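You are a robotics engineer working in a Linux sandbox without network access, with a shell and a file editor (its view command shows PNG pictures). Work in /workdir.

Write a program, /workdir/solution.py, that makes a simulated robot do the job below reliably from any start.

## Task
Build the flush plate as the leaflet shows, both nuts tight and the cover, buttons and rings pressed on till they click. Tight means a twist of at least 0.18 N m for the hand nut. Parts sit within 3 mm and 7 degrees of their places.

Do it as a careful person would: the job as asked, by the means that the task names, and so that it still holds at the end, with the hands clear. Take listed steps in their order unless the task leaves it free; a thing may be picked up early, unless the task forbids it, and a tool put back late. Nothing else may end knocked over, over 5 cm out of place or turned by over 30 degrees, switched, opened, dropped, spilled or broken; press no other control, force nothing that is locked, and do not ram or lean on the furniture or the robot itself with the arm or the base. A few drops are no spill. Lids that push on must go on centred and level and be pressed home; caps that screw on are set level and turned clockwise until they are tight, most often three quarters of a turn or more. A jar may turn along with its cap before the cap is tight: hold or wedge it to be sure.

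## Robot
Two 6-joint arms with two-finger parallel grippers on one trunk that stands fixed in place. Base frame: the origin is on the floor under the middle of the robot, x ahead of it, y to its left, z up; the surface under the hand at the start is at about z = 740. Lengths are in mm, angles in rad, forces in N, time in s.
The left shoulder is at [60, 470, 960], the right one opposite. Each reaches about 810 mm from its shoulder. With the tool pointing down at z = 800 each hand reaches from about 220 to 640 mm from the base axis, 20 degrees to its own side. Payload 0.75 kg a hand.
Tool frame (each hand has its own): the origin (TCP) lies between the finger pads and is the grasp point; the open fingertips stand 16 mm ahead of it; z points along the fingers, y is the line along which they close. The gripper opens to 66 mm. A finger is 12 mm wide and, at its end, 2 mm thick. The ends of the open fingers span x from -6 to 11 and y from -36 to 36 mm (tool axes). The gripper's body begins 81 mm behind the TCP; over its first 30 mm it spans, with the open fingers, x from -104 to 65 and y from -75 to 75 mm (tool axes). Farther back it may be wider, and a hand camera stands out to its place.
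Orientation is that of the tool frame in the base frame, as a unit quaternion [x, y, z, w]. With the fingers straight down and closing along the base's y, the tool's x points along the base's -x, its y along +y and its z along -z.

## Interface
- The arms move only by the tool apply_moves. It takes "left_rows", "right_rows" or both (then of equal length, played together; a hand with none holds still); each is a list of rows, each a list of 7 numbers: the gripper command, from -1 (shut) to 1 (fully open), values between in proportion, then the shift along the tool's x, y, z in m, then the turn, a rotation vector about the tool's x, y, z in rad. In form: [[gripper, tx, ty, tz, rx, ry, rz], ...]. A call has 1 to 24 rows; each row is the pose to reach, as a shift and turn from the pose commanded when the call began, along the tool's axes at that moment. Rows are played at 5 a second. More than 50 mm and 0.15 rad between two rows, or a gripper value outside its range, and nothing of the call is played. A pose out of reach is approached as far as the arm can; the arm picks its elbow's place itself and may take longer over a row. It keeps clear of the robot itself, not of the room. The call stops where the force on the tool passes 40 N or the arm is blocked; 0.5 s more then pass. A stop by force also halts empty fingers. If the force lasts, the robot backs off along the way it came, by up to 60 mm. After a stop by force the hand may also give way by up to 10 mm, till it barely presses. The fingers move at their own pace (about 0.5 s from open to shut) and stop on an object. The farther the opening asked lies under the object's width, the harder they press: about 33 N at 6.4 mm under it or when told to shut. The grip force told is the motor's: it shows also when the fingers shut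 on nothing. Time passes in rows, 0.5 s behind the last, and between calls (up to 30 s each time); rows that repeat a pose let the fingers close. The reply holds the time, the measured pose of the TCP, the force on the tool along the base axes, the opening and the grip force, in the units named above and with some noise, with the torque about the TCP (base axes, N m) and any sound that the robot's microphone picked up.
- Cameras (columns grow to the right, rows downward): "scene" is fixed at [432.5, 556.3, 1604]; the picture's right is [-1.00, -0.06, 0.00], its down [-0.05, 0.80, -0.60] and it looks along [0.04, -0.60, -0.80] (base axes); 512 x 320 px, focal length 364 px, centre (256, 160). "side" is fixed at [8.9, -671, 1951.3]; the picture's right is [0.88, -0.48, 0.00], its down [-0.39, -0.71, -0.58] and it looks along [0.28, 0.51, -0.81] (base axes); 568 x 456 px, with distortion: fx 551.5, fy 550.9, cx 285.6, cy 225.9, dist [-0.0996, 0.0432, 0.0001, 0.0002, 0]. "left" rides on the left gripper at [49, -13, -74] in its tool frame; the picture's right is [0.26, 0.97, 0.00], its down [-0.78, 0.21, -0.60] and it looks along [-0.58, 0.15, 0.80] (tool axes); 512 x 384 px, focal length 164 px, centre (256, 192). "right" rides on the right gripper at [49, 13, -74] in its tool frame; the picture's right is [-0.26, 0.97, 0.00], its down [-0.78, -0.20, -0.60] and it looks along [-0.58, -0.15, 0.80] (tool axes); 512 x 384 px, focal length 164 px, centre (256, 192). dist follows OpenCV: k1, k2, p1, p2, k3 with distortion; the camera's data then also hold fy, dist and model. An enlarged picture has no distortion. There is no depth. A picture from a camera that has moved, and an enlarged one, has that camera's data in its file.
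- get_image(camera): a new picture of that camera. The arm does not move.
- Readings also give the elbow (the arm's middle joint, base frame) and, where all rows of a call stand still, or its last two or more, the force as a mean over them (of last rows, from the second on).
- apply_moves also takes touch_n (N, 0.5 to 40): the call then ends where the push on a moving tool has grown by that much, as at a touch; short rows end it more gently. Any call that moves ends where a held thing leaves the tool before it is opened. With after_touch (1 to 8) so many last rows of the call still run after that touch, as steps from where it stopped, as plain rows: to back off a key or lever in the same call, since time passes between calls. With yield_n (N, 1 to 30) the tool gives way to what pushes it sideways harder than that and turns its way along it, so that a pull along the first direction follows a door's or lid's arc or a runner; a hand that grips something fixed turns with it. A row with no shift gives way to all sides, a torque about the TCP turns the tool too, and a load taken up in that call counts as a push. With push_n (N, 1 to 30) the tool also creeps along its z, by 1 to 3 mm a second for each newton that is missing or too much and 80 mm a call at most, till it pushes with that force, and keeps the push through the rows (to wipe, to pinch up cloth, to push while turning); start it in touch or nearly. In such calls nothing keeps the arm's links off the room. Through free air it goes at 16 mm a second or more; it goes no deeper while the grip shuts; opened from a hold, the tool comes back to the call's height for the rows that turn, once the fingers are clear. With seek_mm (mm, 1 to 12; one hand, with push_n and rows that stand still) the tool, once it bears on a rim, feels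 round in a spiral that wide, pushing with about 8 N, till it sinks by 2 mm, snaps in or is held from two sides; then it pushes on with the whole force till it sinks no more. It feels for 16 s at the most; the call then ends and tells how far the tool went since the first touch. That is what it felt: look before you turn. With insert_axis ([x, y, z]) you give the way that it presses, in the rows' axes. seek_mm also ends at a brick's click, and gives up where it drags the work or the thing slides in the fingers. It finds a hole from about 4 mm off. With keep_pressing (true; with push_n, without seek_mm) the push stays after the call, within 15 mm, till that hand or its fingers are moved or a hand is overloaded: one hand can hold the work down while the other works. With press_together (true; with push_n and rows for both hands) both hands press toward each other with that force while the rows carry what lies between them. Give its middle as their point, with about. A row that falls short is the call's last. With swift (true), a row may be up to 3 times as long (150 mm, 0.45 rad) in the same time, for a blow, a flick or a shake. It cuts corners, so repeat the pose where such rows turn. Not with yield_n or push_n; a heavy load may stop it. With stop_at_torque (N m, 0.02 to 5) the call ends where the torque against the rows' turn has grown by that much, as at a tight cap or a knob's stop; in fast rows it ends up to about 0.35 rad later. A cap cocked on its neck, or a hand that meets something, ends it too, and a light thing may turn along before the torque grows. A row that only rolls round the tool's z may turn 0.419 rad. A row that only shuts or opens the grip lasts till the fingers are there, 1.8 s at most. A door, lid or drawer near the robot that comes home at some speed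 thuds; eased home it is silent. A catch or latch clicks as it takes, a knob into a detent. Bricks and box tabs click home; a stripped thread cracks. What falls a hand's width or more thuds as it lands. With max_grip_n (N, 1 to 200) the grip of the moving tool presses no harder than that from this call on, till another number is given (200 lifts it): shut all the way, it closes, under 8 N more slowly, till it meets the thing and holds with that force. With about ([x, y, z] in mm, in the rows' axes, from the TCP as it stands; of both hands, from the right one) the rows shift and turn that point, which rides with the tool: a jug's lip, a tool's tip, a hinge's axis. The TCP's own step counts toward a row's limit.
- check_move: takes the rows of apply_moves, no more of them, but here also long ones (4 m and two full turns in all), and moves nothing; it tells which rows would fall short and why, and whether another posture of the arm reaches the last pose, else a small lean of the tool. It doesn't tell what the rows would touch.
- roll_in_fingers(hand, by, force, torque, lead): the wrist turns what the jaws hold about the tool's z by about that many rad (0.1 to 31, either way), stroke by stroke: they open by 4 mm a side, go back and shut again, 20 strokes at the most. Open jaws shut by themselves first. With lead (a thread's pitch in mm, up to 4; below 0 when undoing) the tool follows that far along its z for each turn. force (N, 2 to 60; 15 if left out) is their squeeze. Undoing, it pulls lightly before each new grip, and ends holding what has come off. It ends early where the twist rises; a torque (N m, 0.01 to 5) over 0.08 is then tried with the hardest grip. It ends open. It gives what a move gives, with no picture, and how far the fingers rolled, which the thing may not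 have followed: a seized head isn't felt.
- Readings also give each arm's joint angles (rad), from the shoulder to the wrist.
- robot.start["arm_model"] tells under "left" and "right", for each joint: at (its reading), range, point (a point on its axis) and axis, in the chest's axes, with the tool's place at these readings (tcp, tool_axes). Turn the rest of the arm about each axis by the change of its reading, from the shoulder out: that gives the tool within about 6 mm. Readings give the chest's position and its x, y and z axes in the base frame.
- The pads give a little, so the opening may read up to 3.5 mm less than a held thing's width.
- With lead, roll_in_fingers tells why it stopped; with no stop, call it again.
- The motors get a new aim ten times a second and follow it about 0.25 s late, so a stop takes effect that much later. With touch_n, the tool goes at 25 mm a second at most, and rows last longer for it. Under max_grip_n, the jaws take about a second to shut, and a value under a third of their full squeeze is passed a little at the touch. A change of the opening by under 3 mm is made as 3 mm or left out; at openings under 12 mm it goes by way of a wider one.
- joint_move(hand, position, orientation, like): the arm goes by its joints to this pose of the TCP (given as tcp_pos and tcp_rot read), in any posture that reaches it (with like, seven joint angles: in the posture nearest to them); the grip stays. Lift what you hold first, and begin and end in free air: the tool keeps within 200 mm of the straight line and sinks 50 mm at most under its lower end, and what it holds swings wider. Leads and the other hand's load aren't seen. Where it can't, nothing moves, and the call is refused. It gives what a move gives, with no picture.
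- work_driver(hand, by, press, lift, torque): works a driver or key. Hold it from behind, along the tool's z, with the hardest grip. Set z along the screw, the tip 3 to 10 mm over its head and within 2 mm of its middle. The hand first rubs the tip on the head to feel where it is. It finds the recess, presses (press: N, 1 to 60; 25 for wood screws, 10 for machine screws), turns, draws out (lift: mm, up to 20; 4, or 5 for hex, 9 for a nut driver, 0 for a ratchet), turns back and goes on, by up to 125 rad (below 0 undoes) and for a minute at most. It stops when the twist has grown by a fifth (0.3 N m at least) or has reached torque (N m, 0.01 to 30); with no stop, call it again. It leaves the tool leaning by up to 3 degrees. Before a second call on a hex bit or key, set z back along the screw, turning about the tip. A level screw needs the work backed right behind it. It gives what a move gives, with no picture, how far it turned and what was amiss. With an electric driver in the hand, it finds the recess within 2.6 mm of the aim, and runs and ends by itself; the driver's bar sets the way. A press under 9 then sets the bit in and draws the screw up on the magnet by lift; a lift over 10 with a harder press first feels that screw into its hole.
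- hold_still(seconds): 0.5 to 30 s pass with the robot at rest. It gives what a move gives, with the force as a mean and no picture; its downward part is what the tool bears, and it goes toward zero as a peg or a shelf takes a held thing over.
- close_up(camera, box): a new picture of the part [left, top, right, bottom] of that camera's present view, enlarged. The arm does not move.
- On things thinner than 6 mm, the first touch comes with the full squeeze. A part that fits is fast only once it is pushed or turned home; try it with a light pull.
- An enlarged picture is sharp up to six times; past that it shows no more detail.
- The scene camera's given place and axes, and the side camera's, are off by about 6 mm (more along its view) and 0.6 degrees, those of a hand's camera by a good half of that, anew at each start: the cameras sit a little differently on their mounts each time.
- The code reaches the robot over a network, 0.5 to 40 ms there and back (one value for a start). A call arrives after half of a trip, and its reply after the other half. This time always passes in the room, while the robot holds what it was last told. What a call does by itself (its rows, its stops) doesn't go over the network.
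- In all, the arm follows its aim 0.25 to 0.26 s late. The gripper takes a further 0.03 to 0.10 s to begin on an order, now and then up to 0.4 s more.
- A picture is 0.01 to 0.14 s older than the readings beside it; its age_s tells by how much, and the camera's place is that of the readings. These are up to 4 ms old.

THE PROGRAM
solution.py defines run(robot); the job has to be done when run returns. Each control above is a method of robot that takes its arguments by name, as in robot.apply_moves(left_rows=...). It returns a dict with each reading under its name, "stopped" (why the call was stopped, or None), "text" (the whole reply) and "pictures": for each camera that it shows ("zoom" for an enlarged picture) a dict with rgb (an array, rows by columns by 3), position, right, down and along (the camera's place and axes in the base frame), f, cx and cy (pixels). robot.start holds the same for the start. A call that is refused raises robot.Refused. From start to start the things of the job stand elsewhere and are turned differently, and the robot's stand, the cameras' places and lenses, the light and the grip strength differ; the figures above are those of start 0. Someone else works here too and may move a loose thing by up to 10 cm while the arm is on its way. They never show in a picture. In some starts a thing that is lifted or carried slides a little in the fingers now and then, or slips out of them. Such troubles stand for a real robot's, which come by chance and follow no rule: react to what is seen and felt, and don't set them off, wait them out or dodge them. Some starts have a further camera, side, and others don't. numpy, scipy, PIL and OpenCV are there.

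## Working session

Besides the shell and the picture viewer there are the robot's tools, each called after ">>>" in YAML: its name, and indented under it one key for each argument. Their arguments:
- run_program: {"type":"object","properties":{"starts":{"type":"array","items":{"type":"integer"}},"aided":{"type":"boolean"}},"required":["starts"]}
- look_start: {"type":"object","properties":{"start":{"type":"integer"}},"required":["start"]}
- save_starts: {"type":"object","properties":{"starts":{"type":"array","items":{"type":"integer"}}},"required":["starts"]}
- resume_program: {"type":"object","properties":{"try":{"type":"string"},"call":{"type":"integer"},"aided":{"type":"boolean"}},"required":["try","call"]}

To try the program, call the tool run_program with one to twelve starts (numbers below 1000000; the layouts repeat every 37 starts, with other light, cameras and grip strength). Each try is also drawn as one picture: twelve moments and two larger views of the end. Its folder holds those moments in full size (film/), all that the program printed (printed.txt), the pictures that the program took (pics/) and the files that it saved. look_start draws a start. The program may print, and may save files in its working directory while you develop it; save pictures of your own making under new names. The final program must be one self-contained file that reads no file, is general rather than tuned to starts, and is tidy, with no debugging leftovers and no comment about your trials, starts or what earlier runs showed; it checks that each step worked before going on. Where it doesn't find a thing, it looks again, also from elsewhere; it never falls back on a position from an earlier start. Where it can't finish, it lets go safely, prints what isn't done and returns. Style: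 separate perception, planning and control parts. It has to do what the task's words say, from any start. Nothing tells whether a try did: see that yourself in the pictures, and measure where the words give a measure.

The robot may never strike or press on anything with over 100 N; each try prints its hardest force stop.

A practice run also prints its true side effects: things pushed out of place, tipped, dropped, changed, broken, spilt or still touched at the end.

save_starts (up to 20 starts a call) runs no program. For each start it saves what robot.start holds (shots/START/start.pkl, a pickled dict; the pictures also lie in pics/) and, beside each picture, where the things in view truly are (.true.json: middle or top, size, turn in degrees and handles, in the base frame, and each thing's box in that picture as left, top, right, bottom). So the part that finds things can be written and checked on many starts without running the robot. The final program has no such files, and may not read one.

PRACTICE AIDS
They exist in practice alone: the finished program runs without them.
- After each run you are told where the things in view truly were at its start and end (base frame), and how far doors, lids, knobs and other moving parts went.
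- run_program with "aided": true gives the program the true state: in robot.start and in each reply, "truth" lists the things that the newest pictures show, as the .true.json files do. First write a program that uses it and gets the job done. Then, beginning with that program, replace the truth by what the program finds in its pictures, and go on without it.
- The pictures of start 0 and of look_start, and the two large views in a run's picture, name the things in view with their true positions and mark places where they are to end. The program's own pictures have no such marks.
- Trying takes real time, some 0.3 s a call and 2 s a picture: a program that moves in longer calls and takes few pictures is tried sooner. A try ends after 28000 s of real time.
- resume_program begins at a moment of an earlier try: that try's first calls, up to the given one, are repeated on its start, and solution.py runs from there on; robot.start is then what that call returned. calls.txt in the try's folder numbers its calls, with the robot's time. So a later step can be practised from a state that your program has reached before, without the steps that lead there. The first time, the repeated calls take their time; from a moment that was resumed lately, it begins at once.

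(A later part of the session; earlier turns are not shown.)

```bash
cd /workdir; cat src/e_plan.py src/c_kin.py
```

```text
# ======================================================================================
# Planning
# ======================================================================================

LONGEST_STRETCH = 596.0
NEAREST_WRIST = 200.0  # along the base's x, to stay clear of the trunk
TRAVEL_HEIGHT = 80.0  # of the fingertips and of what they hold
STROKE_STEP = 0.135  # turn round a nut in one row
TRAVEL_STEP = np.array([0.06, 0.06, 0.1, 0.12, 0.12, 0.13])  # of each joint in one row


def pinching(spot, heading, tilt):
    """The tool's pose with the pads over a spot, and the fingertips' lowest edge at its height."""
    rotation = pointing(heading, tilt)
    return frame(spot + Z * (6 * np.cos(tilt) + 5 * abs(np.sin(tilt))) - rotation @ PINCH, rotation)


class Grip:
    """A way to hold a part: the tool's pose in the part's frame, and the width between the pads."""

    def __init__(self, tool, tilt, width, cost):
        self.tool, self.tilt, self.width, self.cost = tool, tilt, width, cost + 2.5 * tilt ** 2
        self.opening = min(width + 14, 66)


def grips(kind, pose):
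    """The ways to take a part that has this pose."""
    found = [Grip(pinching((x, y, kind.tips), heading, tilt), tilt, width, cost)
             for x, y, heading, width, cost in kind.pinches for tilt in np.radians(np.arange(-10, 51, 5))]
    if kind.round and tilt_of(pose) > 0.05:
        waist, along = put(pose, Z * kind.waist), np.arctan2(pose[1, 2], pose[0, 2])
        found += [Grip(inv(pose) @ pinching(waist - Z * depth, heading, tilt), tilt, 2 * kind.radius, 8 / depth)
                  for depth in (7, 4.5, 2) for heading in (along, along + np.pi)
                  for tilt in np.radians(np.arange(-40, 56, 5))]
    return found


def squeezed(kind, hold, tool_in_part):
    """A part's pose in the tool's frame once the pads have centred it, and squared it if it is round."""
    spot = put(hold @ tool_in_part, PINCH)
    askew = turn_of((hold @ tool_in_part)[:3, :3]) * (1, 0, 1) * kind.round
    return nudged(hold, -np.r_[Y * spot[1], askew], spot)


def room_for_tool(poses, gap, bodies):
    """The least room that the hand has at these poses, after an allowance that grows up the hand."""
    local = tool_points(gap)
    allowance = 0.07 * norm(local - PINCH, axis=1).clip(10, 150) - 0.7
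    points = np.vstack([put(pose, local) for pose in poses])
    return (clearance(points, bodies).reshape(len(poses), -1) - allowance).min()


def points_down(tool):
    return tool[2, 2] < -0.45


def stretch_strain(stretch):
    return np.where((stretch > 200) & (stretch < LONGEST_STRETCH), (np.maximum(stretch - 545, 0) / 42) ** 2, np.inf)


def strain(calibration, tool, force=0.0):
    """How hard it is for an arm to work at a pose, pressing down; infinite where it cannot."""
    link, in_base = calibration.link, inv(calibration.base) @ tool
    cost = float(stretch_strain(link.stretch(in_base))) if points_down(tool) else np.inf
    if np.isinf(cost) or put(in_base, -Z * link.hand)[0] < NEAREST_WRIST:
        return np.inf
    q = calibration.true_joints(tool) - calibration.values[4:10]
    q[1] += 0.0025 * force
    if (q < link.low + 0.06).any() or (q > link.high - 0.03).any() or abs(q[3]) > 1.5 or q[4] < 0.25:
        return np.inf
    return cost + 0.15 * q[3] ** 2 + 0.12 * q[5] ** 2


def best_tool(calibration, tools, gap, bodies, limit=np.inf, force=0.0):
    """The cost and the best of some tool poses, each of which is to be reached from above."""
    best = limit, None
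    for cost, k in sorted((strain(calibration, tool, force), k) for k, tool in enumerate(tools)):
        if cost >= best[0]:
            break
        room = room_for_tool([raised(tools[k], height) for height in (0, 12, 30)], gap, bodies)
        cost += 2 * max(0, 1 - room / 2) ** 2
        if room > 0 and cost < best[0]:
            best = cost, tools[k]
    return best if best[1] is not None else (np.inf, None)


def spun(kind, pose, tool_in_part):
    """The tool poses for all the turns of a part that come to the same."""
    return [pose @ level(0, 0, 0, spin) @ tool_in_part for spin in kind.spins]


class Move:
    """One arm takes a part from `source` with a grip, at the tool pose `take`, and sets it down at `place`."""

    def __init__(self, arm, grip, source, take, place, cost):
        self.arm, self.grip, self.source, self.take, self.place, self.cost = arm, grip, source, take, place, cost


def plan_move(arms, kind, source, targets, bodies):
    """The best move of a part from one pose to any of some others, or None."""
    options = []
    for arm in arms:
        for grip in grips(kind, source):
            ends = [[tool for pose in poses for tool in spun(kind, pose, grip.tool)] for poses in ([source], targets)]
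            least = grip.cost + sum(min(strain(arm.calibration, tool) for tool in tools) for tools in ends)
            options.append((least, len(options), arm, grip, ends))
    best = None
    for least, _, arm, grip, (takes, sets) in sorted(options):
        if least >= (best.cost if best else np.inf):
            break
        take_cost, take = best_tool(arm.calibration, takes, grip.opening, bodies + [Body(kind.shape, source)])
        if take is not None:
            set_cost, tool = best_tool(arm.calibration, sets, grip.width + 8, bodies)
            if grip.cost + take_cost + set_cost < (best.cost if best else np.inf):
                best = Move(arm, grip, source, take, tool @ inv(grip.tool), grip.cost + take_cost + set_cost)
    return best


def plan_direct(arms, kind, source, target, bodies):
    return plan_move(arms, kind, source, [target], bodies)


def free_places(kind, bodies):
    """Poses in which a part can stand on the board or on the back plate, and a cost for each."""
    cells, spots = grid(BOARD[0] - 100, BOARD[1] + 100, 2), grid(BOARD[0] + 36, BOARD[1] - 36, 8).reshape(-1, 2)
    heights, around = relief(cells, bodies), grid([-kind.radius] * 2, [kind.radius] * 2, 3).reshape(-1, 2)
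    solids = [around[kind.shape.distance(np.c_[around, np.full(len(around), z)]) <= 0] for z in (1, kind.height - 4)]
    places, costs = [], []
    for floor in (0, PLATE_TOP):
        rooms = [2 * distance_transform_edt(heights < floor + z) - 1 for z in (1, 30 if kind is COVER else 1)]
        for yaw in np.arange(0, 2 * np.pi / len(kind.spins) - 0.01, np.pi / 12):
            under = [tuple(np.round((spots.T[:, :, None] + (turn(Z * yaw)[:2, :2] @ solid.T)[:, None]
                                     - cells[0, 0, :, None, None]) / 2).astype(int)) for solid in solids]
            room = np.minimum(*[room[covered].min(1) for room, covered in zip(rooms, under)])
            free = (room > 2.5) & ((heights[under[0]] > floor - 1).mean(1) > 0.75)
            places += [level(x, y, floor, yaw) for x, y in spots[free]]
            costs += list(1.5 * np.maximum(0, 1 - room[free] / 14))
    return np.array(places).reshape(-1, 4, 4), np.array(costs)


def plan_relay(arms, kind, source, target, bodies):
    """A move to a free place from which the part can be taken on to its target, or None."""
    places, crowding = free_places(kind, bodies)
    costs = crowding.copy()
    for end in (source, target):
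        least = np.full(len(places), np.inf)
        for arm in arms:
            for grip in (grip for grip in grips(kind, end) if points_down(grip.tool)):
                cost = grip.cost + best_tool(arm.calibration, spun(kind, end, grip.tool), grip.opening, bodies)[0]
                if np.isfinite(cost):
                    tools = spun(kind, inv(arm.calibration.base) @ places, grip.tool)
                    least = np.minimum(least, cost + stretch_strain(arm.link.stretch(np.array(tools))).min(0))
        costs += least
    relays = []
    for _ in range(30):
        if len(relays) >= 4 or not np.isfinite(costs).any():
            break
        place, extra = places[costs.argmin()], crowding[costs.argmin()]
        costs[(norm(places[:, :3, 3] - place[:3, 3], axis=1) < 20) & (places[:, :3, 0] @ place[:3, 0] > 0.99)] = np.inf
        first = plan_direct(arms, kind, source, place, bodies)
        second = first and plan_direct(arms, kind, place, target, bodies)
        if second:
            first.cost += second.cost + extra
            relays.append(first)
    return min(relays, key=lambda move: move.cost, default=None)


def plan_aside(arms, kind, source, bodies):
    """A move to a roomy place on the board near by, or None."""
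    places, costs = free_places(kind, bodies)
    costs += norm(places[:, :3, 3] - source[:3, 3], axis=1) / 200 + places[:, 2, 3]
    return plan_move(arms, kind, source, places[np.argsort(costs)[:12:3]], bodies)


def plan_righting(arms, kind, source, target, bodies):
    """A move that leaves a toppled part on a roomy place, as near to standing as can be, or None."""
    places, crowding = free_places(kind, bodies)
    spots = []
    for place in places[np.argsort(crowding + norm(places[:, :2, 3] - (-110, 0), axis=1) / 600 + places[:, 2, 3])]:
        if len(spots) < 4 and all(norm(place[:3, 3] - spot[:3, 3]) > 80 for spot in spots):
            spots.append(place)
    for tilt in np.radians((15, 45, 70, 80, 90, 100)):
        if tilt < tilt_of(source) + 0.2:
            targets = [raised(spot, 2) @ kind.grounded(k * np.pi / 6, tilt) for spot in spots for k in range(12)]
            if move := plan_move(arms, kind, source, targets, bodies):
                return move
    return None


def plan_rest(arm, bodies):
    """A free place near by on which an arm can set down what it holds, as level as its hold allows."""
    kind, hinge = arm.load.kind, arm.hold[1, :3]
    places, crowding = free_places(kind, bodies)
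    for height, lean in [(3, 0)] + [(8, lean) for lean in (0, 20, -20, 45, -45, 70, -70, 90, -90, 135, -135, 180)]:
        tools = np.array(spun(kind, places, raised(kind.grounded(0, np.radians(lean), hinge), height) @ inv(arm.hold)))
        costs = stretch_strain(arm.link.stretch(inv(arm.calibration.base) @ tools)).min(0)
        for k in np.argsort(costs + crowding + norm(places[:, :3, 3] - arm.pose[:3, 3], axis=1) / 200)[:120:3]:
            tool = best_tool(arm.calibration, tools[:, k], arm.gap + 8, bodies)[1]
            if tool is not None:
                return raised(tool @ arm.hold, -height)
    return places[crowding.argmin()]


def within_reach(calibration, pose, stretch=585):
    """The pose, drawn toward the shoulder as far as the arm would be stretched more than that."""
    wrist = pose[:3, 3] - pose[:3, 2] * calibration.link.hand - put(calibration.base, calibration.link.shoulder)
    return shifted(pose, -unit(wrist) * max(0, norm(wrist) - stretch))


def route(calibration, start, goal, points, bodies):
    """Joint postures that take the hand up, across and down. `points` ride with the tool."""
    def room(postures):
        return [clearance(put(calibration.tool(q), points), bodies).min() for q in postures]

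    ends = [within_reach(calibration, raised(pose, max(0, TRAVEL_HEIGHT - put(pose, points)[:, 2].min())), 592)
            for pose in (start, goal)]
    best = None
    for back in (0, 30, 60, 100, 150):
        aside = [within_reach(calibration, shifted(end, (-back, 0, back / 3))) for end in ends] if back else []
        stops = [calibration.joints(pose, 1) for pose in (start, ends[0], *aside, ends[1], goal)]
        legs = [np.linspace(a, b, int(np.abs((b - a) / TRAVEL_STEP).max()) + 2)[1:] for a, b in zip(stops, stops[1:])]
        lack = min(25, *room([stops[1], stops[-2]])) - min(room(np.vstack(legs[1:-1])))
        if best is None or lack < best[0]:
            best = lack, np.vstack(legs)
        if lack < 3:
            break
    return best[1]


def plan_strokes(arm, nut, bodies):
    """The cost and the tool poses of the best clockwise stroke round a nut at this pose."""
    shoulder = put(arm.calibration.base, arm.link.shoulder)
    headings = np.arctan2(*(nut[:3, 3] - shoulder)[1::-1]) - np.arange(-12, 13) * STROKE_STEP
    best = np.inf, None
    for tilt in np.radians(np.arange(0, 51, 5)):
        tools = [pinching(put(nut, Z * NUT.tips), heading, tilt) for heading in headings]
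        strains = np.array([strain(arm.calibration, tool) for tool in tools])
        for k in np.flatnonzero(np.isfinite(strains)):
            if room_for_tool([tools[k]], 2 * NUT.radius + 14, bodies) < 0.5:
                strains[k] = np.inf
        for first in range(len(tools)):
            for last in range(first + 5, len(tools) + 1):
                cost = 40 / (last - first - 1) + 4 * tilt ** 2 + strains[first:last].max()
                if cost < best[0]:
                    best = cost, tools[first:last]
    return best


def view_pose(arm, target, bodies, distance=250, lean=0.8, aside=0.0):
    """A pose of the tool, leaning away from the shoulder, that has a point in the upper half of
    the camera's picture, which the fingers leave free."""
    target, calibration = np.array(target, float), arm.calibration
    heading = np.arctan2(*(target - put(calibration.base, arm.link.shoulder))[1::-1])
    rotation = pointing(heading + aside, lean)
    camera = rotation @ calibration.camera_in_tool[:3]
    pose = frame(target - camera[:, :3] @ unit((0, -0.5, 1)) * distance - camera[:, 3], rotation)
    while room_for_tool([within_reach(calibration, pose)], arm.OPEN, bodies) < 25:
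        pose = shifted(pose, (-10, 0, 3))
    return within_reach(calibration, pose)


def parking_pose(arm):
    side = np.sign(arm.link.shoulder[1])
    return arm.calibration.base @ frame(arm.link.shoulder + (220, -90 * side, 40), pointing(-0.4 * side, 0.1))


def plan_press(arms, spot, gap, bodies):
    """The arm and the tool's pose with which the fingertips best press down on a spot."""
    best = np.inf, None, None
    for arm in arms:
        for tilt in np.radians(np.arange(5, 51, 5)):
            rotations = [pointing(heading, tilt) for heading in np.arange(24) * np.pi / 12]
            tools = [frame(spot + 3 * Z - rotation @ TIP, rotation) for rotation in rotations]
            cost, tool = best_tool(arm.calibration, tools, gap, bodies, force=30)
            if cost + 4 * tilt ** 2 < best[0]:
                best = cost + 4 * tilt ** 2, arm, raised(tool, -3)
    return best[1:]


class Linkage:
    """Closed-form kinematics of one arm, in the base frame.

    The joints are: waist, shoulder, elbow, forearm roll, wrist pitch and hand roll. All are zero
    with the arm stretched out level along x; the pitches count downward."""

    TOOL = np.array([[0.0, 0, 1], [0, 1, 0], [-1, 0, 0]])

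    def __init__(self, model, chest):
        self.used = [k for k, (low, high) in enumerate(model['range']) if high > low]
        points, tcp = np.array(model['point']) + chest, np.array(model['tcp']) + chest
        self.shoulder = points[1]
        self.upper = norm(points[3] - points[1])
        self.fore = norm(points[5] - points[3])
        self.hand = norm(tcp - points[5])
        q = self.inverse(frame(tcp, np.transpose(model['tool_axes'])))
        self.sign = np.sign((self.chain(q)[2] * np.array(model['axis'])[self.used]).sum(1))
        self.zero = q - self.sign * np.array(model['at'])[self.used]
        self.low, self.high = np.sort(self.sign * np.array(model['range'])[self.used].T + self.zero, axis=0)
        self.low[2] = 0.12  # the elbow stays bent upward

    def chain(self, q):
        """The tool's pose, and a point on and the direction of each joint's axis."""
        rotation, point, points, axes = np.eye(3), self.shoulder, [], []
        for angle, axis, length in zip(q, (Z, Y, Y, X, Y, X), (0, self.upper, self.fore, 0, self.hand, 0)):
            points.append(point)
            axes.append(rotation @ axis)
            rotation = rotation @ turn(axis * angle)
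            point = point + rotation[:, 0] * length
        return frame(point, rotation @ self.TOOL), np.array(points), np.array(axes)

    def forward(self, q):
        return self.chain(q)[0]

    def jacobian(self, q, point=None):
        """Step of the tool, about a point that rides with it, per turn of each joint."""
        pose, points, axes = self.chain(q)
        point = pose[:3, 3] if point is None else point
        return np.vstack([np.cross(axes, point - points).T, axes.T])

    def stretch(self, pose):
        """Distance from the shoulder to the wrist."""
        return norm(pose[..., :3, 3] - pose[..., :3, 2] * self.hand - self.shoulder, axis=-1)

    def inverse(self, pose):
        x, y, z = pose[:3, 3] - pose[:3, 2] * self.hand - self.shoulder
        cosine = (x * x + y * y + z * z - self.upper ** 2 - self.fore ** 2) / (2 * self.upper * self.fore)
        waist, elbow = np.arctan2(y, x), np.arccos(np.clip(cosine, -1, 0.999))
        shoulder = -np.arctan2(z, np.hypot(x, y)) - np.arctan2(self.fore * np.sin(elbow),
                                                               self.upper + self.fore * np.cos(elbow))
        r = (turn(Z * waist) @ turn(Y * (shoulder + elbow))).T @ pose[:3, :3] @ self.TOOL.T
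        return np.array([waist, shoulder, elbow, np.arctan2(r[1, 0], -r[2, 0]),
                         np.arccos(np.clip(r[0, 0], -1, 1)), np.arctan2(r[0, 1], r[0, 2])])

    def fuse(self, pose, angles):
        """Joint angles that agree best with a reading of the tool's pose and of the joints."""
        q = self.sign * np.array(angles)[self.used] + self.zero
        weight = np.r_[[1 / 0.06] * 3, [1 / 0.0006] * 3]
        rows = np.vstack([self.jacobian(q) * weight[:, None], np.eye(6) / 0.0008])
        misfit = np.r_[step_between(self.forward(q), pose) * weight, np.zeros(6)]
        return q + np.linalg.lstsq(rows, misfit, rcond=None)[0]


def pointing(heading, tilt):
    """Tool orientation: the fingers close level and lean toward the heading by the tilt."""
    return turn(Z * heading) @ turn(-Y * tilt) @ np.diag([-1.0, 1, -1])
```

```bash
cd /workdir; cat src/b_model.py
```

```text
# ======================================================================================
# Models of the things and of the robot
# ======================================================================================

class Shape:
    """A rigid shape: samples along its edges, for matching pictures, and the solids it fills.

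    A sample holds its place, its tangent, the normals of the two faces that meet there, its
    spacing, how well it shows when both faces are seen, and its number along the edge."""

    def __init__(self):
        self.edges, self.walls, self.solids = np.zeros((0, 15)), [], []

    @staticmethod
    def _samples(points, tangent, face_a, face_b, spacing, crease):
        one = np.ones((len(points), 1))
        return np.hstack([points, tangent * one, face_a * one, face_b * one, spacing * one, crease * one,
                          np.arange(len(points))[:, None]])

    def line(self, p, q, face_a, face_b, crease=1.0):
        p, q = np.array(p, float), np.array(q, float)
        count = 8 * int(np.ceil(norm(q - p) / 12))
        points = p + (q - p) * ((np.arange(count) + 0.5) / count)[:, None]
        self.edges = np.vstack([self.edges, self._samples(points, unit(q - p), unit(face_a), unit(face_b),
                                                          norm(q - p) / count, crease)])
        return self

    def prism(self, corners, bottom, top, which='tsb', crease=1.0):
        """Top, side and bottom edges of an upright prism whose corners run anticlockwise."""
        corners = np.c_[corners, np.zeros(len(corners))]
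        for p, q, r in zip(corners, np.roll(corners, -1, 0), np.roll(corners, -2, 0)):
            face = np.cross(q - p, Z)
            if 't' in which:
                self.line(p + Z * top, q + Z * top, face, Z, crease)
            if 'b' in which:
                self.line(p + Z * bottom, q + Z * bottom, face, -Z, crease)
            if 's' in which:
                self.line(q + Z * bottom, q + Z * top, face, np.cross(r - q, Z), crease)
        return self

    def box(self, low, high, which='', holes=()):
        """A solid box with upright holes (x, y, radius), and those of its edges that are named."""
        (x0, y0, z0), (x1, y1, z1) = low, high = np.sort([low, high], axis=0)
        self.solids.append((np.vstack([np.eye(3), -np.eye(3)]), np.r_[high, -low], None, holes))
        return self.prism([(x0, y0), (x1, y0), (x1, y1), (x0, y1)], z0, z1, which)

    def hull(self, points):
        planes = np.unique(np.round(ConvexHull(points).equations, 6), axis=0)
        self.solids.append((planes[:, :3], -planes[:, 3], None, ()))
        return self

    def tube(self, bore, radius, bottom, top, at=(0, 0)):
        self.solids.append((np.array([Z, -Z]), np.array([top, -bottom]), (*at, radius), [(*at, bore)] * bool(bore)))
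        return self

    def lathe(self, profile, at=(0, 0), crease=0.5):
        """Edges of a turned profile of (radius, z) points that has the material on its left."""
        profile = np.array(profile, float)
        way = unit(np.diff(profile, axis=0))
        for (radius, z), before, after in zip(profile[1:], way, way[1:]):
            count = int(max(32, 2 ** np.ceil(np.log2(8 * radius))))
            angle = np.arange(count) * 2 * np.pi / count
            out = np.c_[np.cos(angle), np.sin(angle), 0 * angle]
            faces = [out * w[1] - Z * w[0] for w in (before, after)]
            self.edges = np.vstack([self.edges, self._samples(out * radius + (*at, z), np.cross(Z, out), *faces,
                                                              2 * np.pi * radius / count, crease)])
        self.walls += [(np.array([*at, 0.0]), p[0], p[1], q[1]) for p, q, w in zip(profile, profile[1:], way)
                       if w[1] > 0.98 and q[1] - p[1] > 2]
        return self

    def samples(self, eye):
        """The edge samples, with the outlines that round walls have as seen from a point."""
        rows = [self.edges]
        for axis, radius, bottom, top in self.walls:
            toward = (eye - axis) * (1, 1, 0)
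            if norm(toward) < 1.2 * radius:
                continue
            cosine, toward = radius / norm(toward), unit(toward)
            for side in (-1, 1):
                out = toward * cosine + np.cross(Z, toward) * side * np.sqrt(1 - cosine ** 2)
                heights = bottom + (top - bottom) * (np.arange(16)[:, None] + 0.5) / 16
                rows.append(self._samples(axis + out * radius + Z * heights, Z, out + 0.2 * toward,
                                          out - 0.2 * toward, (top - bottom) / 16, 1))
        return np.vstack(rows)

    def first_hit(self, origin, rays, graze=0.0):
        """How far unit rays run till they enter a solid and stay in it for more than a graze."""
        def through_circle(x, y, radius):
            offset, flat = origin[:2] - (x, y), rays[:, :2]
            a, b = (flat ** 2).sum(1) + 1e-12, flat @ offset
            square = b * b - a * (offset @ offset - radius ** 2)
            half = np.sqrt(np.maximum(square, 0))
            return np.where(square > 0, (-b - half) / a, np.inf), np.where(square > 0, (half - b) / a, -np.inf)

        nearest = np.full(len(rays), np.inf)
        for normals, levels, circle, holes in self.solids:
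            slope = normals @ rays.T
            slope[np.abs(slope) < 1e-9] = 1e-9
            cross = (levels - normals @ origin)[:, None] / slope
            enter, leave = np.where(slope < 0, cross, -np.inf).max(0), np.where(slope > 0, cross, np.inf).min(0)
            if circle:
                a, b = through_circle(*circle)
                enter, leave = np.maximum(enter, a), np.minimum(leave, b)
            for hole in holes:
                a, b = through_circle(*hole)
                enter = np.where((a <= enter + graze) & (b > enter), b, enter)
            nearest = np.where((leave > enter + graze) & (enter > 0), np.minimum(nearest, enter), nearest)
        return nearest

    def distance(self, points):
        """A lower bound on the distance of points from the solids; negative inside."""
        nearest = np.full(len(points), np.inf)
        for normals, levels, circle, holes in self.solids:
            away = (normals @ points.T - levels[:, None]).max(0)
            if circle:
                away = np.maximum(away, np.hypot(*(points[:, :2] - circle[:2]).T) - circle[2])
            for x, y, radius in holes:
                away = np.maximum(away, radius - np.hypot(*(points[:, :2] - (x, y)).T))
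            nearest = np.minimum(nearest, away)
        return nearest


class Body:
    def __init__(self, shape, pose=None):
        self.shape, self.pose = shape, np.eye(4) if pose is None else pose


def clearance(points, bodies):
    """For each point, its least distance from the bodies."""
    return np.min([body.shape.distance(put(inv(body.pose), points)) for body in bodies], axis=0)


def relief(cells, bodies):
    """The height of the bodies' tops over points."""
    eye = Z * 1e5
    rays = unit(cells.reshape(-1, 2) @ np.eye(2, 3) - eye)
    hits = [body.shape.first_hit(put(inv(body.pose), eye), rays @ body.pose[:3, :3]) for body in bodies]
    return (eye[2] + np.min(hits, axis=0) * rays[:, 2]).reshape(cells.shape[:-1])


# The back plate and what goes on it. Heights count from the board.
PLATE_TOP, POST_TOP, SOCKET_TOP, STUD_TOP = 8.0, 40.9, 18.1, 34.1
PITCH = 42.0  # studs (along x), sockets and cover holes (along y) lie this far from the middle
PLATE_HALF, COVER_HALF = np.array([60.8, 93.8]), np.array([65, 98])
COUNTER, BOARD_HEIGHT = -9.0, 749.0  # the counter's top, and the board's height over the floor
BOARD = np.array([[-160.0, -340.0], [220.0, 320.0]])


def plate_shape():
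    shape = Shape().box((*-PLATE_HALF, 0), (*PLATE_HALF, PLATE_TOP - 0.45), 't')
    for a in (-1, 1):
        for b in (-1, 1):
            shape.box((a * 51.05, b * 84.2, PLATE_TOP), (a * 60.95, b * 93.8, POST_TOP), 'ts')
        shape.lathe([(15, PLATE_TOP), (10, PLATE_TOP), (10, SOCKET_TOP - 0.9), (9.1, SOCKET_TOP), (7.2, SOCKET_TOP),
                     (6.3, SOCKET_TOP - 0.9), (6.3, PLATE_TOP)], (0, a * PITCH))
        shape.tube(6.3, 10, PLATE_TOP, SOCKET_TOP, (0, a * PITCH))
        shape.lathe([(2.93, PLATE_TOP), (2.93, STUD_TOP - 1), (1.95, STUD_TOP), (0, STUD_TOP)], (a * PITCH, 0))
        shape.tube(0, 3, PLATE_TOP, STUD_TOP, (a * PITCH, 0))
    return shape


def board_shape():
    """The board with the wooden blocks that hold the back plate."""
    shape = Shape().box((*BOARD[0], COUNTER), (*BOARD[1], -0.6))
    (x0, y0), (x1, y1) = BOARD
    shape.line((x0, y0, -0.6), (x0, y1, -0.6), -X, Z)
    for b, y in ((-1, y0), (1, y1)):
        shape.line((x0, y, -0.6), (x1, y, -0.6), b * Y, Z)
        for a in (-1, 1):
            shape.box((a * 39.55, b * 94.7, 0), (a * 69.4, b * 102.35, 7), 'ts')
            shape.box((a * 61.7, b * 72.6, 0), (a * 69.4, b * 102.35, 7), 'ts')
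    return shape


def leaflet_shape():
    low, high = [[np.array([104.6 + 0.24 * z, y, z]) for y in (-280.5, 140.5)] for z in (0.5, 296)]
    face = (-1, 0, 0.24)
    shape = Shape().line(*low, face, -Z).line(low[0], high[0], face, -Y).line(low[1], high[1], face, Y)
    return shape.hull(low + high + [(219, y, 0) for y in (-280, 140)])


def fixtures_shape():
    """The other wooden rails, rings and pegs on the board."""
    shape = Shape()
    for a in (-1, 1):
        shape.box((117, 240 + a * 17, 0), (153, 240 + a * 27, 10))
    for x, y, radius in ((-35, 155, 12), (-35, 217, 12), (-35, 277, 6), (-97, 277, 6), (-97, 217, 3), (-97, 155, 3),
                         (-100, -151, 5.5), (-100, -224, 5.5)):
        shape.tube(0, radius, 0, 10, (x, y))
    return shape


def room_shape():
    """The counter, the wall and the row of toiletries beside the board."""
    shape = Shape().box((-175, -1200, -100), (230, 1200, COUNTER)).box((220, -1200, -100), (400, 1200, 900))
    return shape.box((-116, -420, COUNTER), (30, -372, 14)).box((55, -420, COUNTER), (112, -372, 65))


def brace_shape():
    half = [(54, -13), (54, 13), (16, 13), (16, 64), (-16, 64), (-16, 13)]
    shape = Shape().prism(half + [(-x, -y) for x, y in half], 0, 10, crease=0.5)
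    wide, narrow = [(0, a * PITCH, 10.5) for a in (-1, 1)], [(a * PITCH, 0, 3.5) for a in (-1, 1)]
    for x, y, radius in wide + narrow:
        shape.lathe([(radius + 2, 10), (radius, 10), (radius, 0), (radius + 2, 0)], (x, y), 0.7)
    return shape.box((-16, -64, 0), (16, 64, 10), holes=wide).box((-54, -13, 0), (54, 13, 10), holes=narrow)


COVER_HOLES = [(0, PITCH, 26.8), (0, -PITCH, 20.9)]


def cover_shape():
    corners = np.array([(-1, -1), (1, -1), (1, 1), (-1, 1)])
    shape = Shape().prism(corners * COVER_HALF, 0, 37, 't').prism(corners * (COVER_HALF - 0.35), 0.3, 37, 'sb')
    for x, y, radius in COVER_HOLES:
        shape.lathe([(radius + 5, 37), (radius, 37), (radius, 33.3), (radius + 5, 33.3)], (x, y), 1)
    for a in (-1, 1):
        shape.box((a * 62, -98, 0), (a * 65, 98, 37)).box((-65, a * 95, 0), (65, a * 98, 37))
    return shape.box((-65, -98, 33), (65, 98, 37), holes=COVER_HOLES)


def rod_shape():
    return Shape().lathe([(0, 0), (5, 0), (6, 1), (6, 33), (5, 34), (0, 34)]).tube(0, 6, 0, 34)


def spring_shape():
    """The tube whose outline is nearest to that of the coils."""
    bore, radius, bottom, top = 7.45, 8.65, 0.75, 13.25
    profile = [(bore, 7), (bore, bottom), (radius, bottom), (radius, top), (bore, top), (bore, 7)]
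    return Shape().lathe(profile, crease=0).tube(bore, radius, bottom, top)


def nut_shape():
    shape = Shape().lathe([(0, 0), (8, 0), (8, 6), (13.3, 6), (14.05, 6.8), (14.05, 16), (13.1, 17), (4.4, 17),
                           (3.4, 16), (3.4, 0)])
    return shape.tube(3.4, 14, 6, 17).tube(3.4, 8, 0, 6)


def button_shape(radius):
    edge = radius + 0.15
    shape = Shape().lathe([(0, 0), (10, 0), (10, 10), (edge - 1.3, 10), (edge, 11.3), (edge, 22.5),
                           (edge - 1.55, 24), (0, 24)])
    return shape.tube(0, radius, 10, 24).tube(0, 10, 0, 10)


def ring_shape(radius):
    bore, spigot = radius - 5.8, radius - 3
    shape = Shape().lathe([(bore, 5), (bore, 0.7), (bore + 0.7, 0), (spigot, 0), (spigot, 5), (radius - 0.7, 5),
                           (radius, 5.6), (radius, 10.15), (radius - 0.8, 11), (bore + 0.8, 11), (bore, 10.15),
                           (bore, 5)])
    return shape.tube(bore, radius, 5, 11).tube(bore, spigot, 0, 5)


PINCH = np.array([2.6, 0, 10])  # the middle of the pads' ends, in the tool frame
TIP = np.array([7.6, 0, 16])  # the edge of the fingertips that is lowest when the tool leans


def finger_corners(gap, side):
    """Corners of a finger's cross-sections, from its tip to its root, in the tool frame."""
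    sections = [(16, -2.4, 7.6, -0.1, 1.7), (-24, -16.6, 15.5, 3.95, 20), (-48, -25, 27, 5, 36), (-85, -30, 27, 5, 36)]
    return np.array([[(x, side * (gap / 2 + y), z) for x, y in ((x1, y0), (x1, y1), (x0, y1), (x0, y0))]
                     for z, x0, x1, y0, y1 in sections])


def fingers_shape(gap):
    shape = Shape()
    for side in (-1, 1):
        corners = finger_corners(gap, side)
        tip, base = corners[:2]
        faces = np.cross(np.roll(tip, -1, 0) - tip, base - tip)
        faces *= np.sign(((tip - corners[:2].mean((0, 1))) * faces).sum(1))[:, None]
        for k in range(4):
            shape.line(tip[k], tip[(k + 1) % 4], faces[k], Z, 0.5).line(tip[k], base[k], faces[k - 1], faces[k], 0.5)
        shape.hull(corners[:2].reshape(-1, 3)).hull(corners[1:].reshape(-1, 3))
    return shape


def box_points(low, high, spacing):
    """Points on the faces of a box, at most a spacing apart."""
    axes = [np.linspace(a, b, int((b - a) / spacing) + 2) for a, b in zip(low, high)]
    points = np.stack(np.meshgrid(*axes), -1).reshape(-1, 3)
    return points[(np.isclose(points, low) | np.isclose(points, high)).any(1)]


# Boxes round the gripper's body, its camera, its bracket and the wrist, and how finely to sample each.
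HAND_BOXES = [((-32, -77, -100), (32, 77, -66), 12), ((30, -30, -105), (66, 30, -70), 12),
              ((-116, -24, -140), (-40, 24, -92), 16), ((-40, -36, -235), (36, 36, -100), 24)]
HAND_POINTS = np.vstack([box_points(*box) for box in HAND_BOXES])


def hand_shape():
    shape = Shape()
    for low, high, _ in HAND_BOXES:
        shape.box(low, high)
    return shape


def tool_points(gap):
    """Points on the hand and on its fingers, in the tool frame."""
    points = [HAND_POINTS]
    for side in (-1, 1):
        corners = finger_corners(gap, side)
        for lower, upper, rings in zip(corners, corners[1:3], (10, 4)):
            for along in np.arange(rings) / rings:
                ring = lower + (upper - lower) * along
                points += [ring + (np.roll(ring, 1, 0) - ring) * k / 3 for k in range(3)]
    return np.vstack(points)


# Colours as logarithms relative to the board's wood: brightness, red over green and blue over green,
# and how far each may stray.
WHITE, BLACK = ((0.4, -0.17, 0.3), (0.35, 0.1, 0.13)), ((-0.95, -0.2, 0.32), (0.4, 0.13, 0.16))
RED, BLUE = ((-0.6, 0.8, 0.12), (0.7, 0.35, 0.25)), ((-0.45, -0.45, 0.8), (0.7, 0.22, 0.24))
STEEL, GOLD = ((-0.1, -0.13, 0.26), (0.55, 0.1, 0.13)), ((-0.1, 0, -0.2), (0.6, 0.15, 0.35))


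class Kind:
    """What is known of a kind of part.

    `pinches` are the places where it can be taken: x, y, the heading along the pads, the width
    between them and a cost. The fingertips reach down to the height `tips` on it. `spins` are the
    turns about its axis that leave it alike. `topples` are the tilts, in degrees, at which it can
    lie when it does not stand; then it is taken at the height `waist` along its axis."""

    def __init__(self, shape, colour, radius, height, tips, waist=None, topples=(), pinches=None, spins=None,
                 reversible=False):
        self.shape, self.radius, self.height, self.tips, self.waist = shape, radius, height, tips, waist
        self.colour, self.topples, self.reversible = np.array(colour), np.radians(topples), reversible
        self.round = pinches is None
        self.pinches = pinches or [(0, 0, 0, 2 * radius, 0)]
        self.spins = spins or np.arange(24) * np.pi / 12
        self.middle = Z * height / 2
        points = np.random.default_rng(0).uniform(-1, 1, (8000, 3)) * (radius, radius, height / 2) + self.middle
        depths = shape.distance(points)
        self.core = points[depths < depths.min() / 3][:32]

    def grounded(self, yaw, tilt, hinge=Y):
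        """Its pose when it touches level ground, with its middle over the origin."""
        rotation = turn(Z * yaw) @ turn(hinge * tilt)
        return frame((*-(rotation @ self.middle)[:2], -(self.shape.edges[:, :3] @ rotation[2]).min()), rotation)

    def attitudes(self, toppled):
        """The poses in which it can rest on level ground."""
        if toppled:
            return [self.grounded(k * np.pi / 6, tilt) for tilt in self.topples for k in range(12 if tilt < 3 else 1)]
        return [self.grounded(yaw, 0) for yaw in np.arange(0, 2 * np.pi / len(self.spins) - 0.01, np.pi / 12)]

    def readings(self, pose):
        """The poses that a part can be taken to have: one that lies may have either end for its top."""
        flipped = pose @ frame(Z * self.height, turn(Y * np.pi))
        return [one for one in ([pose, flipped] if self.reversible else [pose]) if one is pose or tilt_of(one) < 2]


def both_ways(pinches):
    return [(x, y, heading + back, width, cost) for x, y, heading, width, cost in pinches for back in (0, np.pi)]


BRACE = Kind(brace_shape(), BLACK, 66, 10, 1.5, spins=[0, np.pi], pinches=both_ways(
    [(-x, 0, 0, 26, x / 60) for x in (32, 44)] + [(0, y, np.pi / 2, 32, y / 60) for y in (29, 42, 55)]))
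COVER = Kind(cover_shape(), WHITE, 118, 37, 25, spins=[0], pinches=both_ways(
    [(0, -3, 0, 37, 0), (0, -80.5, 0, 36, 1.5), (0, 83.5, 0, 30, 1.5),
     (-43, -PITCH, np.pi / 2, 45, 2), (-46, PITCH, np.pi / 2, 39, 2)]))
NUT = Kind(nut_shape(), WHITE, 13.6, 17, 5, 11.5, (45, 65, 90, 180))
RED_ROD, BLUE_ROD = [Kind(rod_shape(), colour, 6, 34, 17, 23, (90,), reversible=True) for colour in (RED, BLUE)]
SPRING = Kind(spring_shape(), STEEL, 9, 14, 2.5, 7, (90,), reversible=True)
BUTTONS = [Kind(button_shape(radius), WHITE, radius, 24, 16, 17, (45, 90, 180)) for radius in (23, 17)]
RINGS = [Kind(ring_shape(radius), GOLD, radius, 11, 4.5, 7, (18, 180)) for radius in (29.6, 23.65)]
(LARGE_BUTTON, SMALL_BUTTON), (LARGE_RING, SMALL_RING) = BUTTONS, RINGS


class Part(Body):
    """A part: where it is believed to be, and where it belongs.

    On its way down it first meets what takes it at the height `entry`, and comes to rest at the
    height `rest` until it is screwed or pressed home."""

    def __init__(self, name, kind, place, entry, rest, home):
        super().__init__(kind.shape)
        self.name, self.kind, self.seat, self.entry, self.rest = name, kind, level(*place, home), entry, rest
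        self.pose, self.seated, self.secured, self.tries = None, False, False, 0
        self.last_seen, self.sought_at = None, []

    def lose(self):
        self.pose, self.seated, self.last_seen, self.sought_at = None, False, self.pose, []

    @property
    def in_place(self):
        """Whether it lies on what takes it, about as far down as it goes by itself."""
        proud, tilt = (1.6, 0.08) if self.kind in RINGS else (3, 0.15)
        return self.pose is not None and self.lines_up(self.pose, self.rest + proud, tilt)

    def lines_up(self, pose, height, tilt):
        """Whether a pose is in line with its place, and within this height and tilt."""
        turned = 0 if self.kind.round else np.abs(wrap(yaw_of(pose) - np.array(self.kind.spins))).min()
        return (norm(pose[:2, 3] - self.seat[:2, 3]) < 3 and self.seat[2, 3] - 3 < pose[2, 3] < height
                and tilt_of(pose) < tilt and turned < 0.06)

    @property
    def proud(self):
        """How far it stands above its home."""
        return self.pose[2, 3] - self.seat[2, 3]

    def at(self, height):
        return raised(self.seat, height - self.seat[2, 3])

    def corners(self, pose=None):
        reach = self.kind.radius * (1 if self.kind.round else 0.8)
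        return put(self.pose if pose is None else pose,
                   [(x, y, z) for x in (-reach, reach) for y in (-reach, reach) for z in (0, self.kind.height)])


def parts_list():
    """The parts in the leaflet's order."""
    middle, red, blue = (0, 0), (0, PITCH), (0, -PITCH)
    return [Part('cross brace', BRACE, middle, STUD_TOP, 8, 8),
            Part('far hand nut', NUT, (PITCH, 0), STUD_TOP, 24, 18),
            Part('near hand nut', NUT, (-PITCH, 0), STUD_TOP, 24, 18),
            Part('red push rod', RED_ROD, red, SOCKET_TOP, 8, 8),
            Part('blue push rod', BLUE_ROD, blue, SOCKET_TOP, 8, 8),
            Part('spring on the red rod', SPRING, red, 42, 18, 18),
            Part('spring on the blue rod', SPRING, blue, 42, 18, 18),
            Part('cover plate', COVER, middle, POST_TOP, 10, 9),
            Part('large flush button', LARGE_BUTTON, red, 42, 33, 32),
            Part('small flush button', SMALL_BUTTON, blue, 42, 33, 32),
            Part('large trim ring', LARGE_RING, red, 56, 42, 41),
            Part('small trim ring', SMALL_RING, blue, 56, 42, 41)]
```

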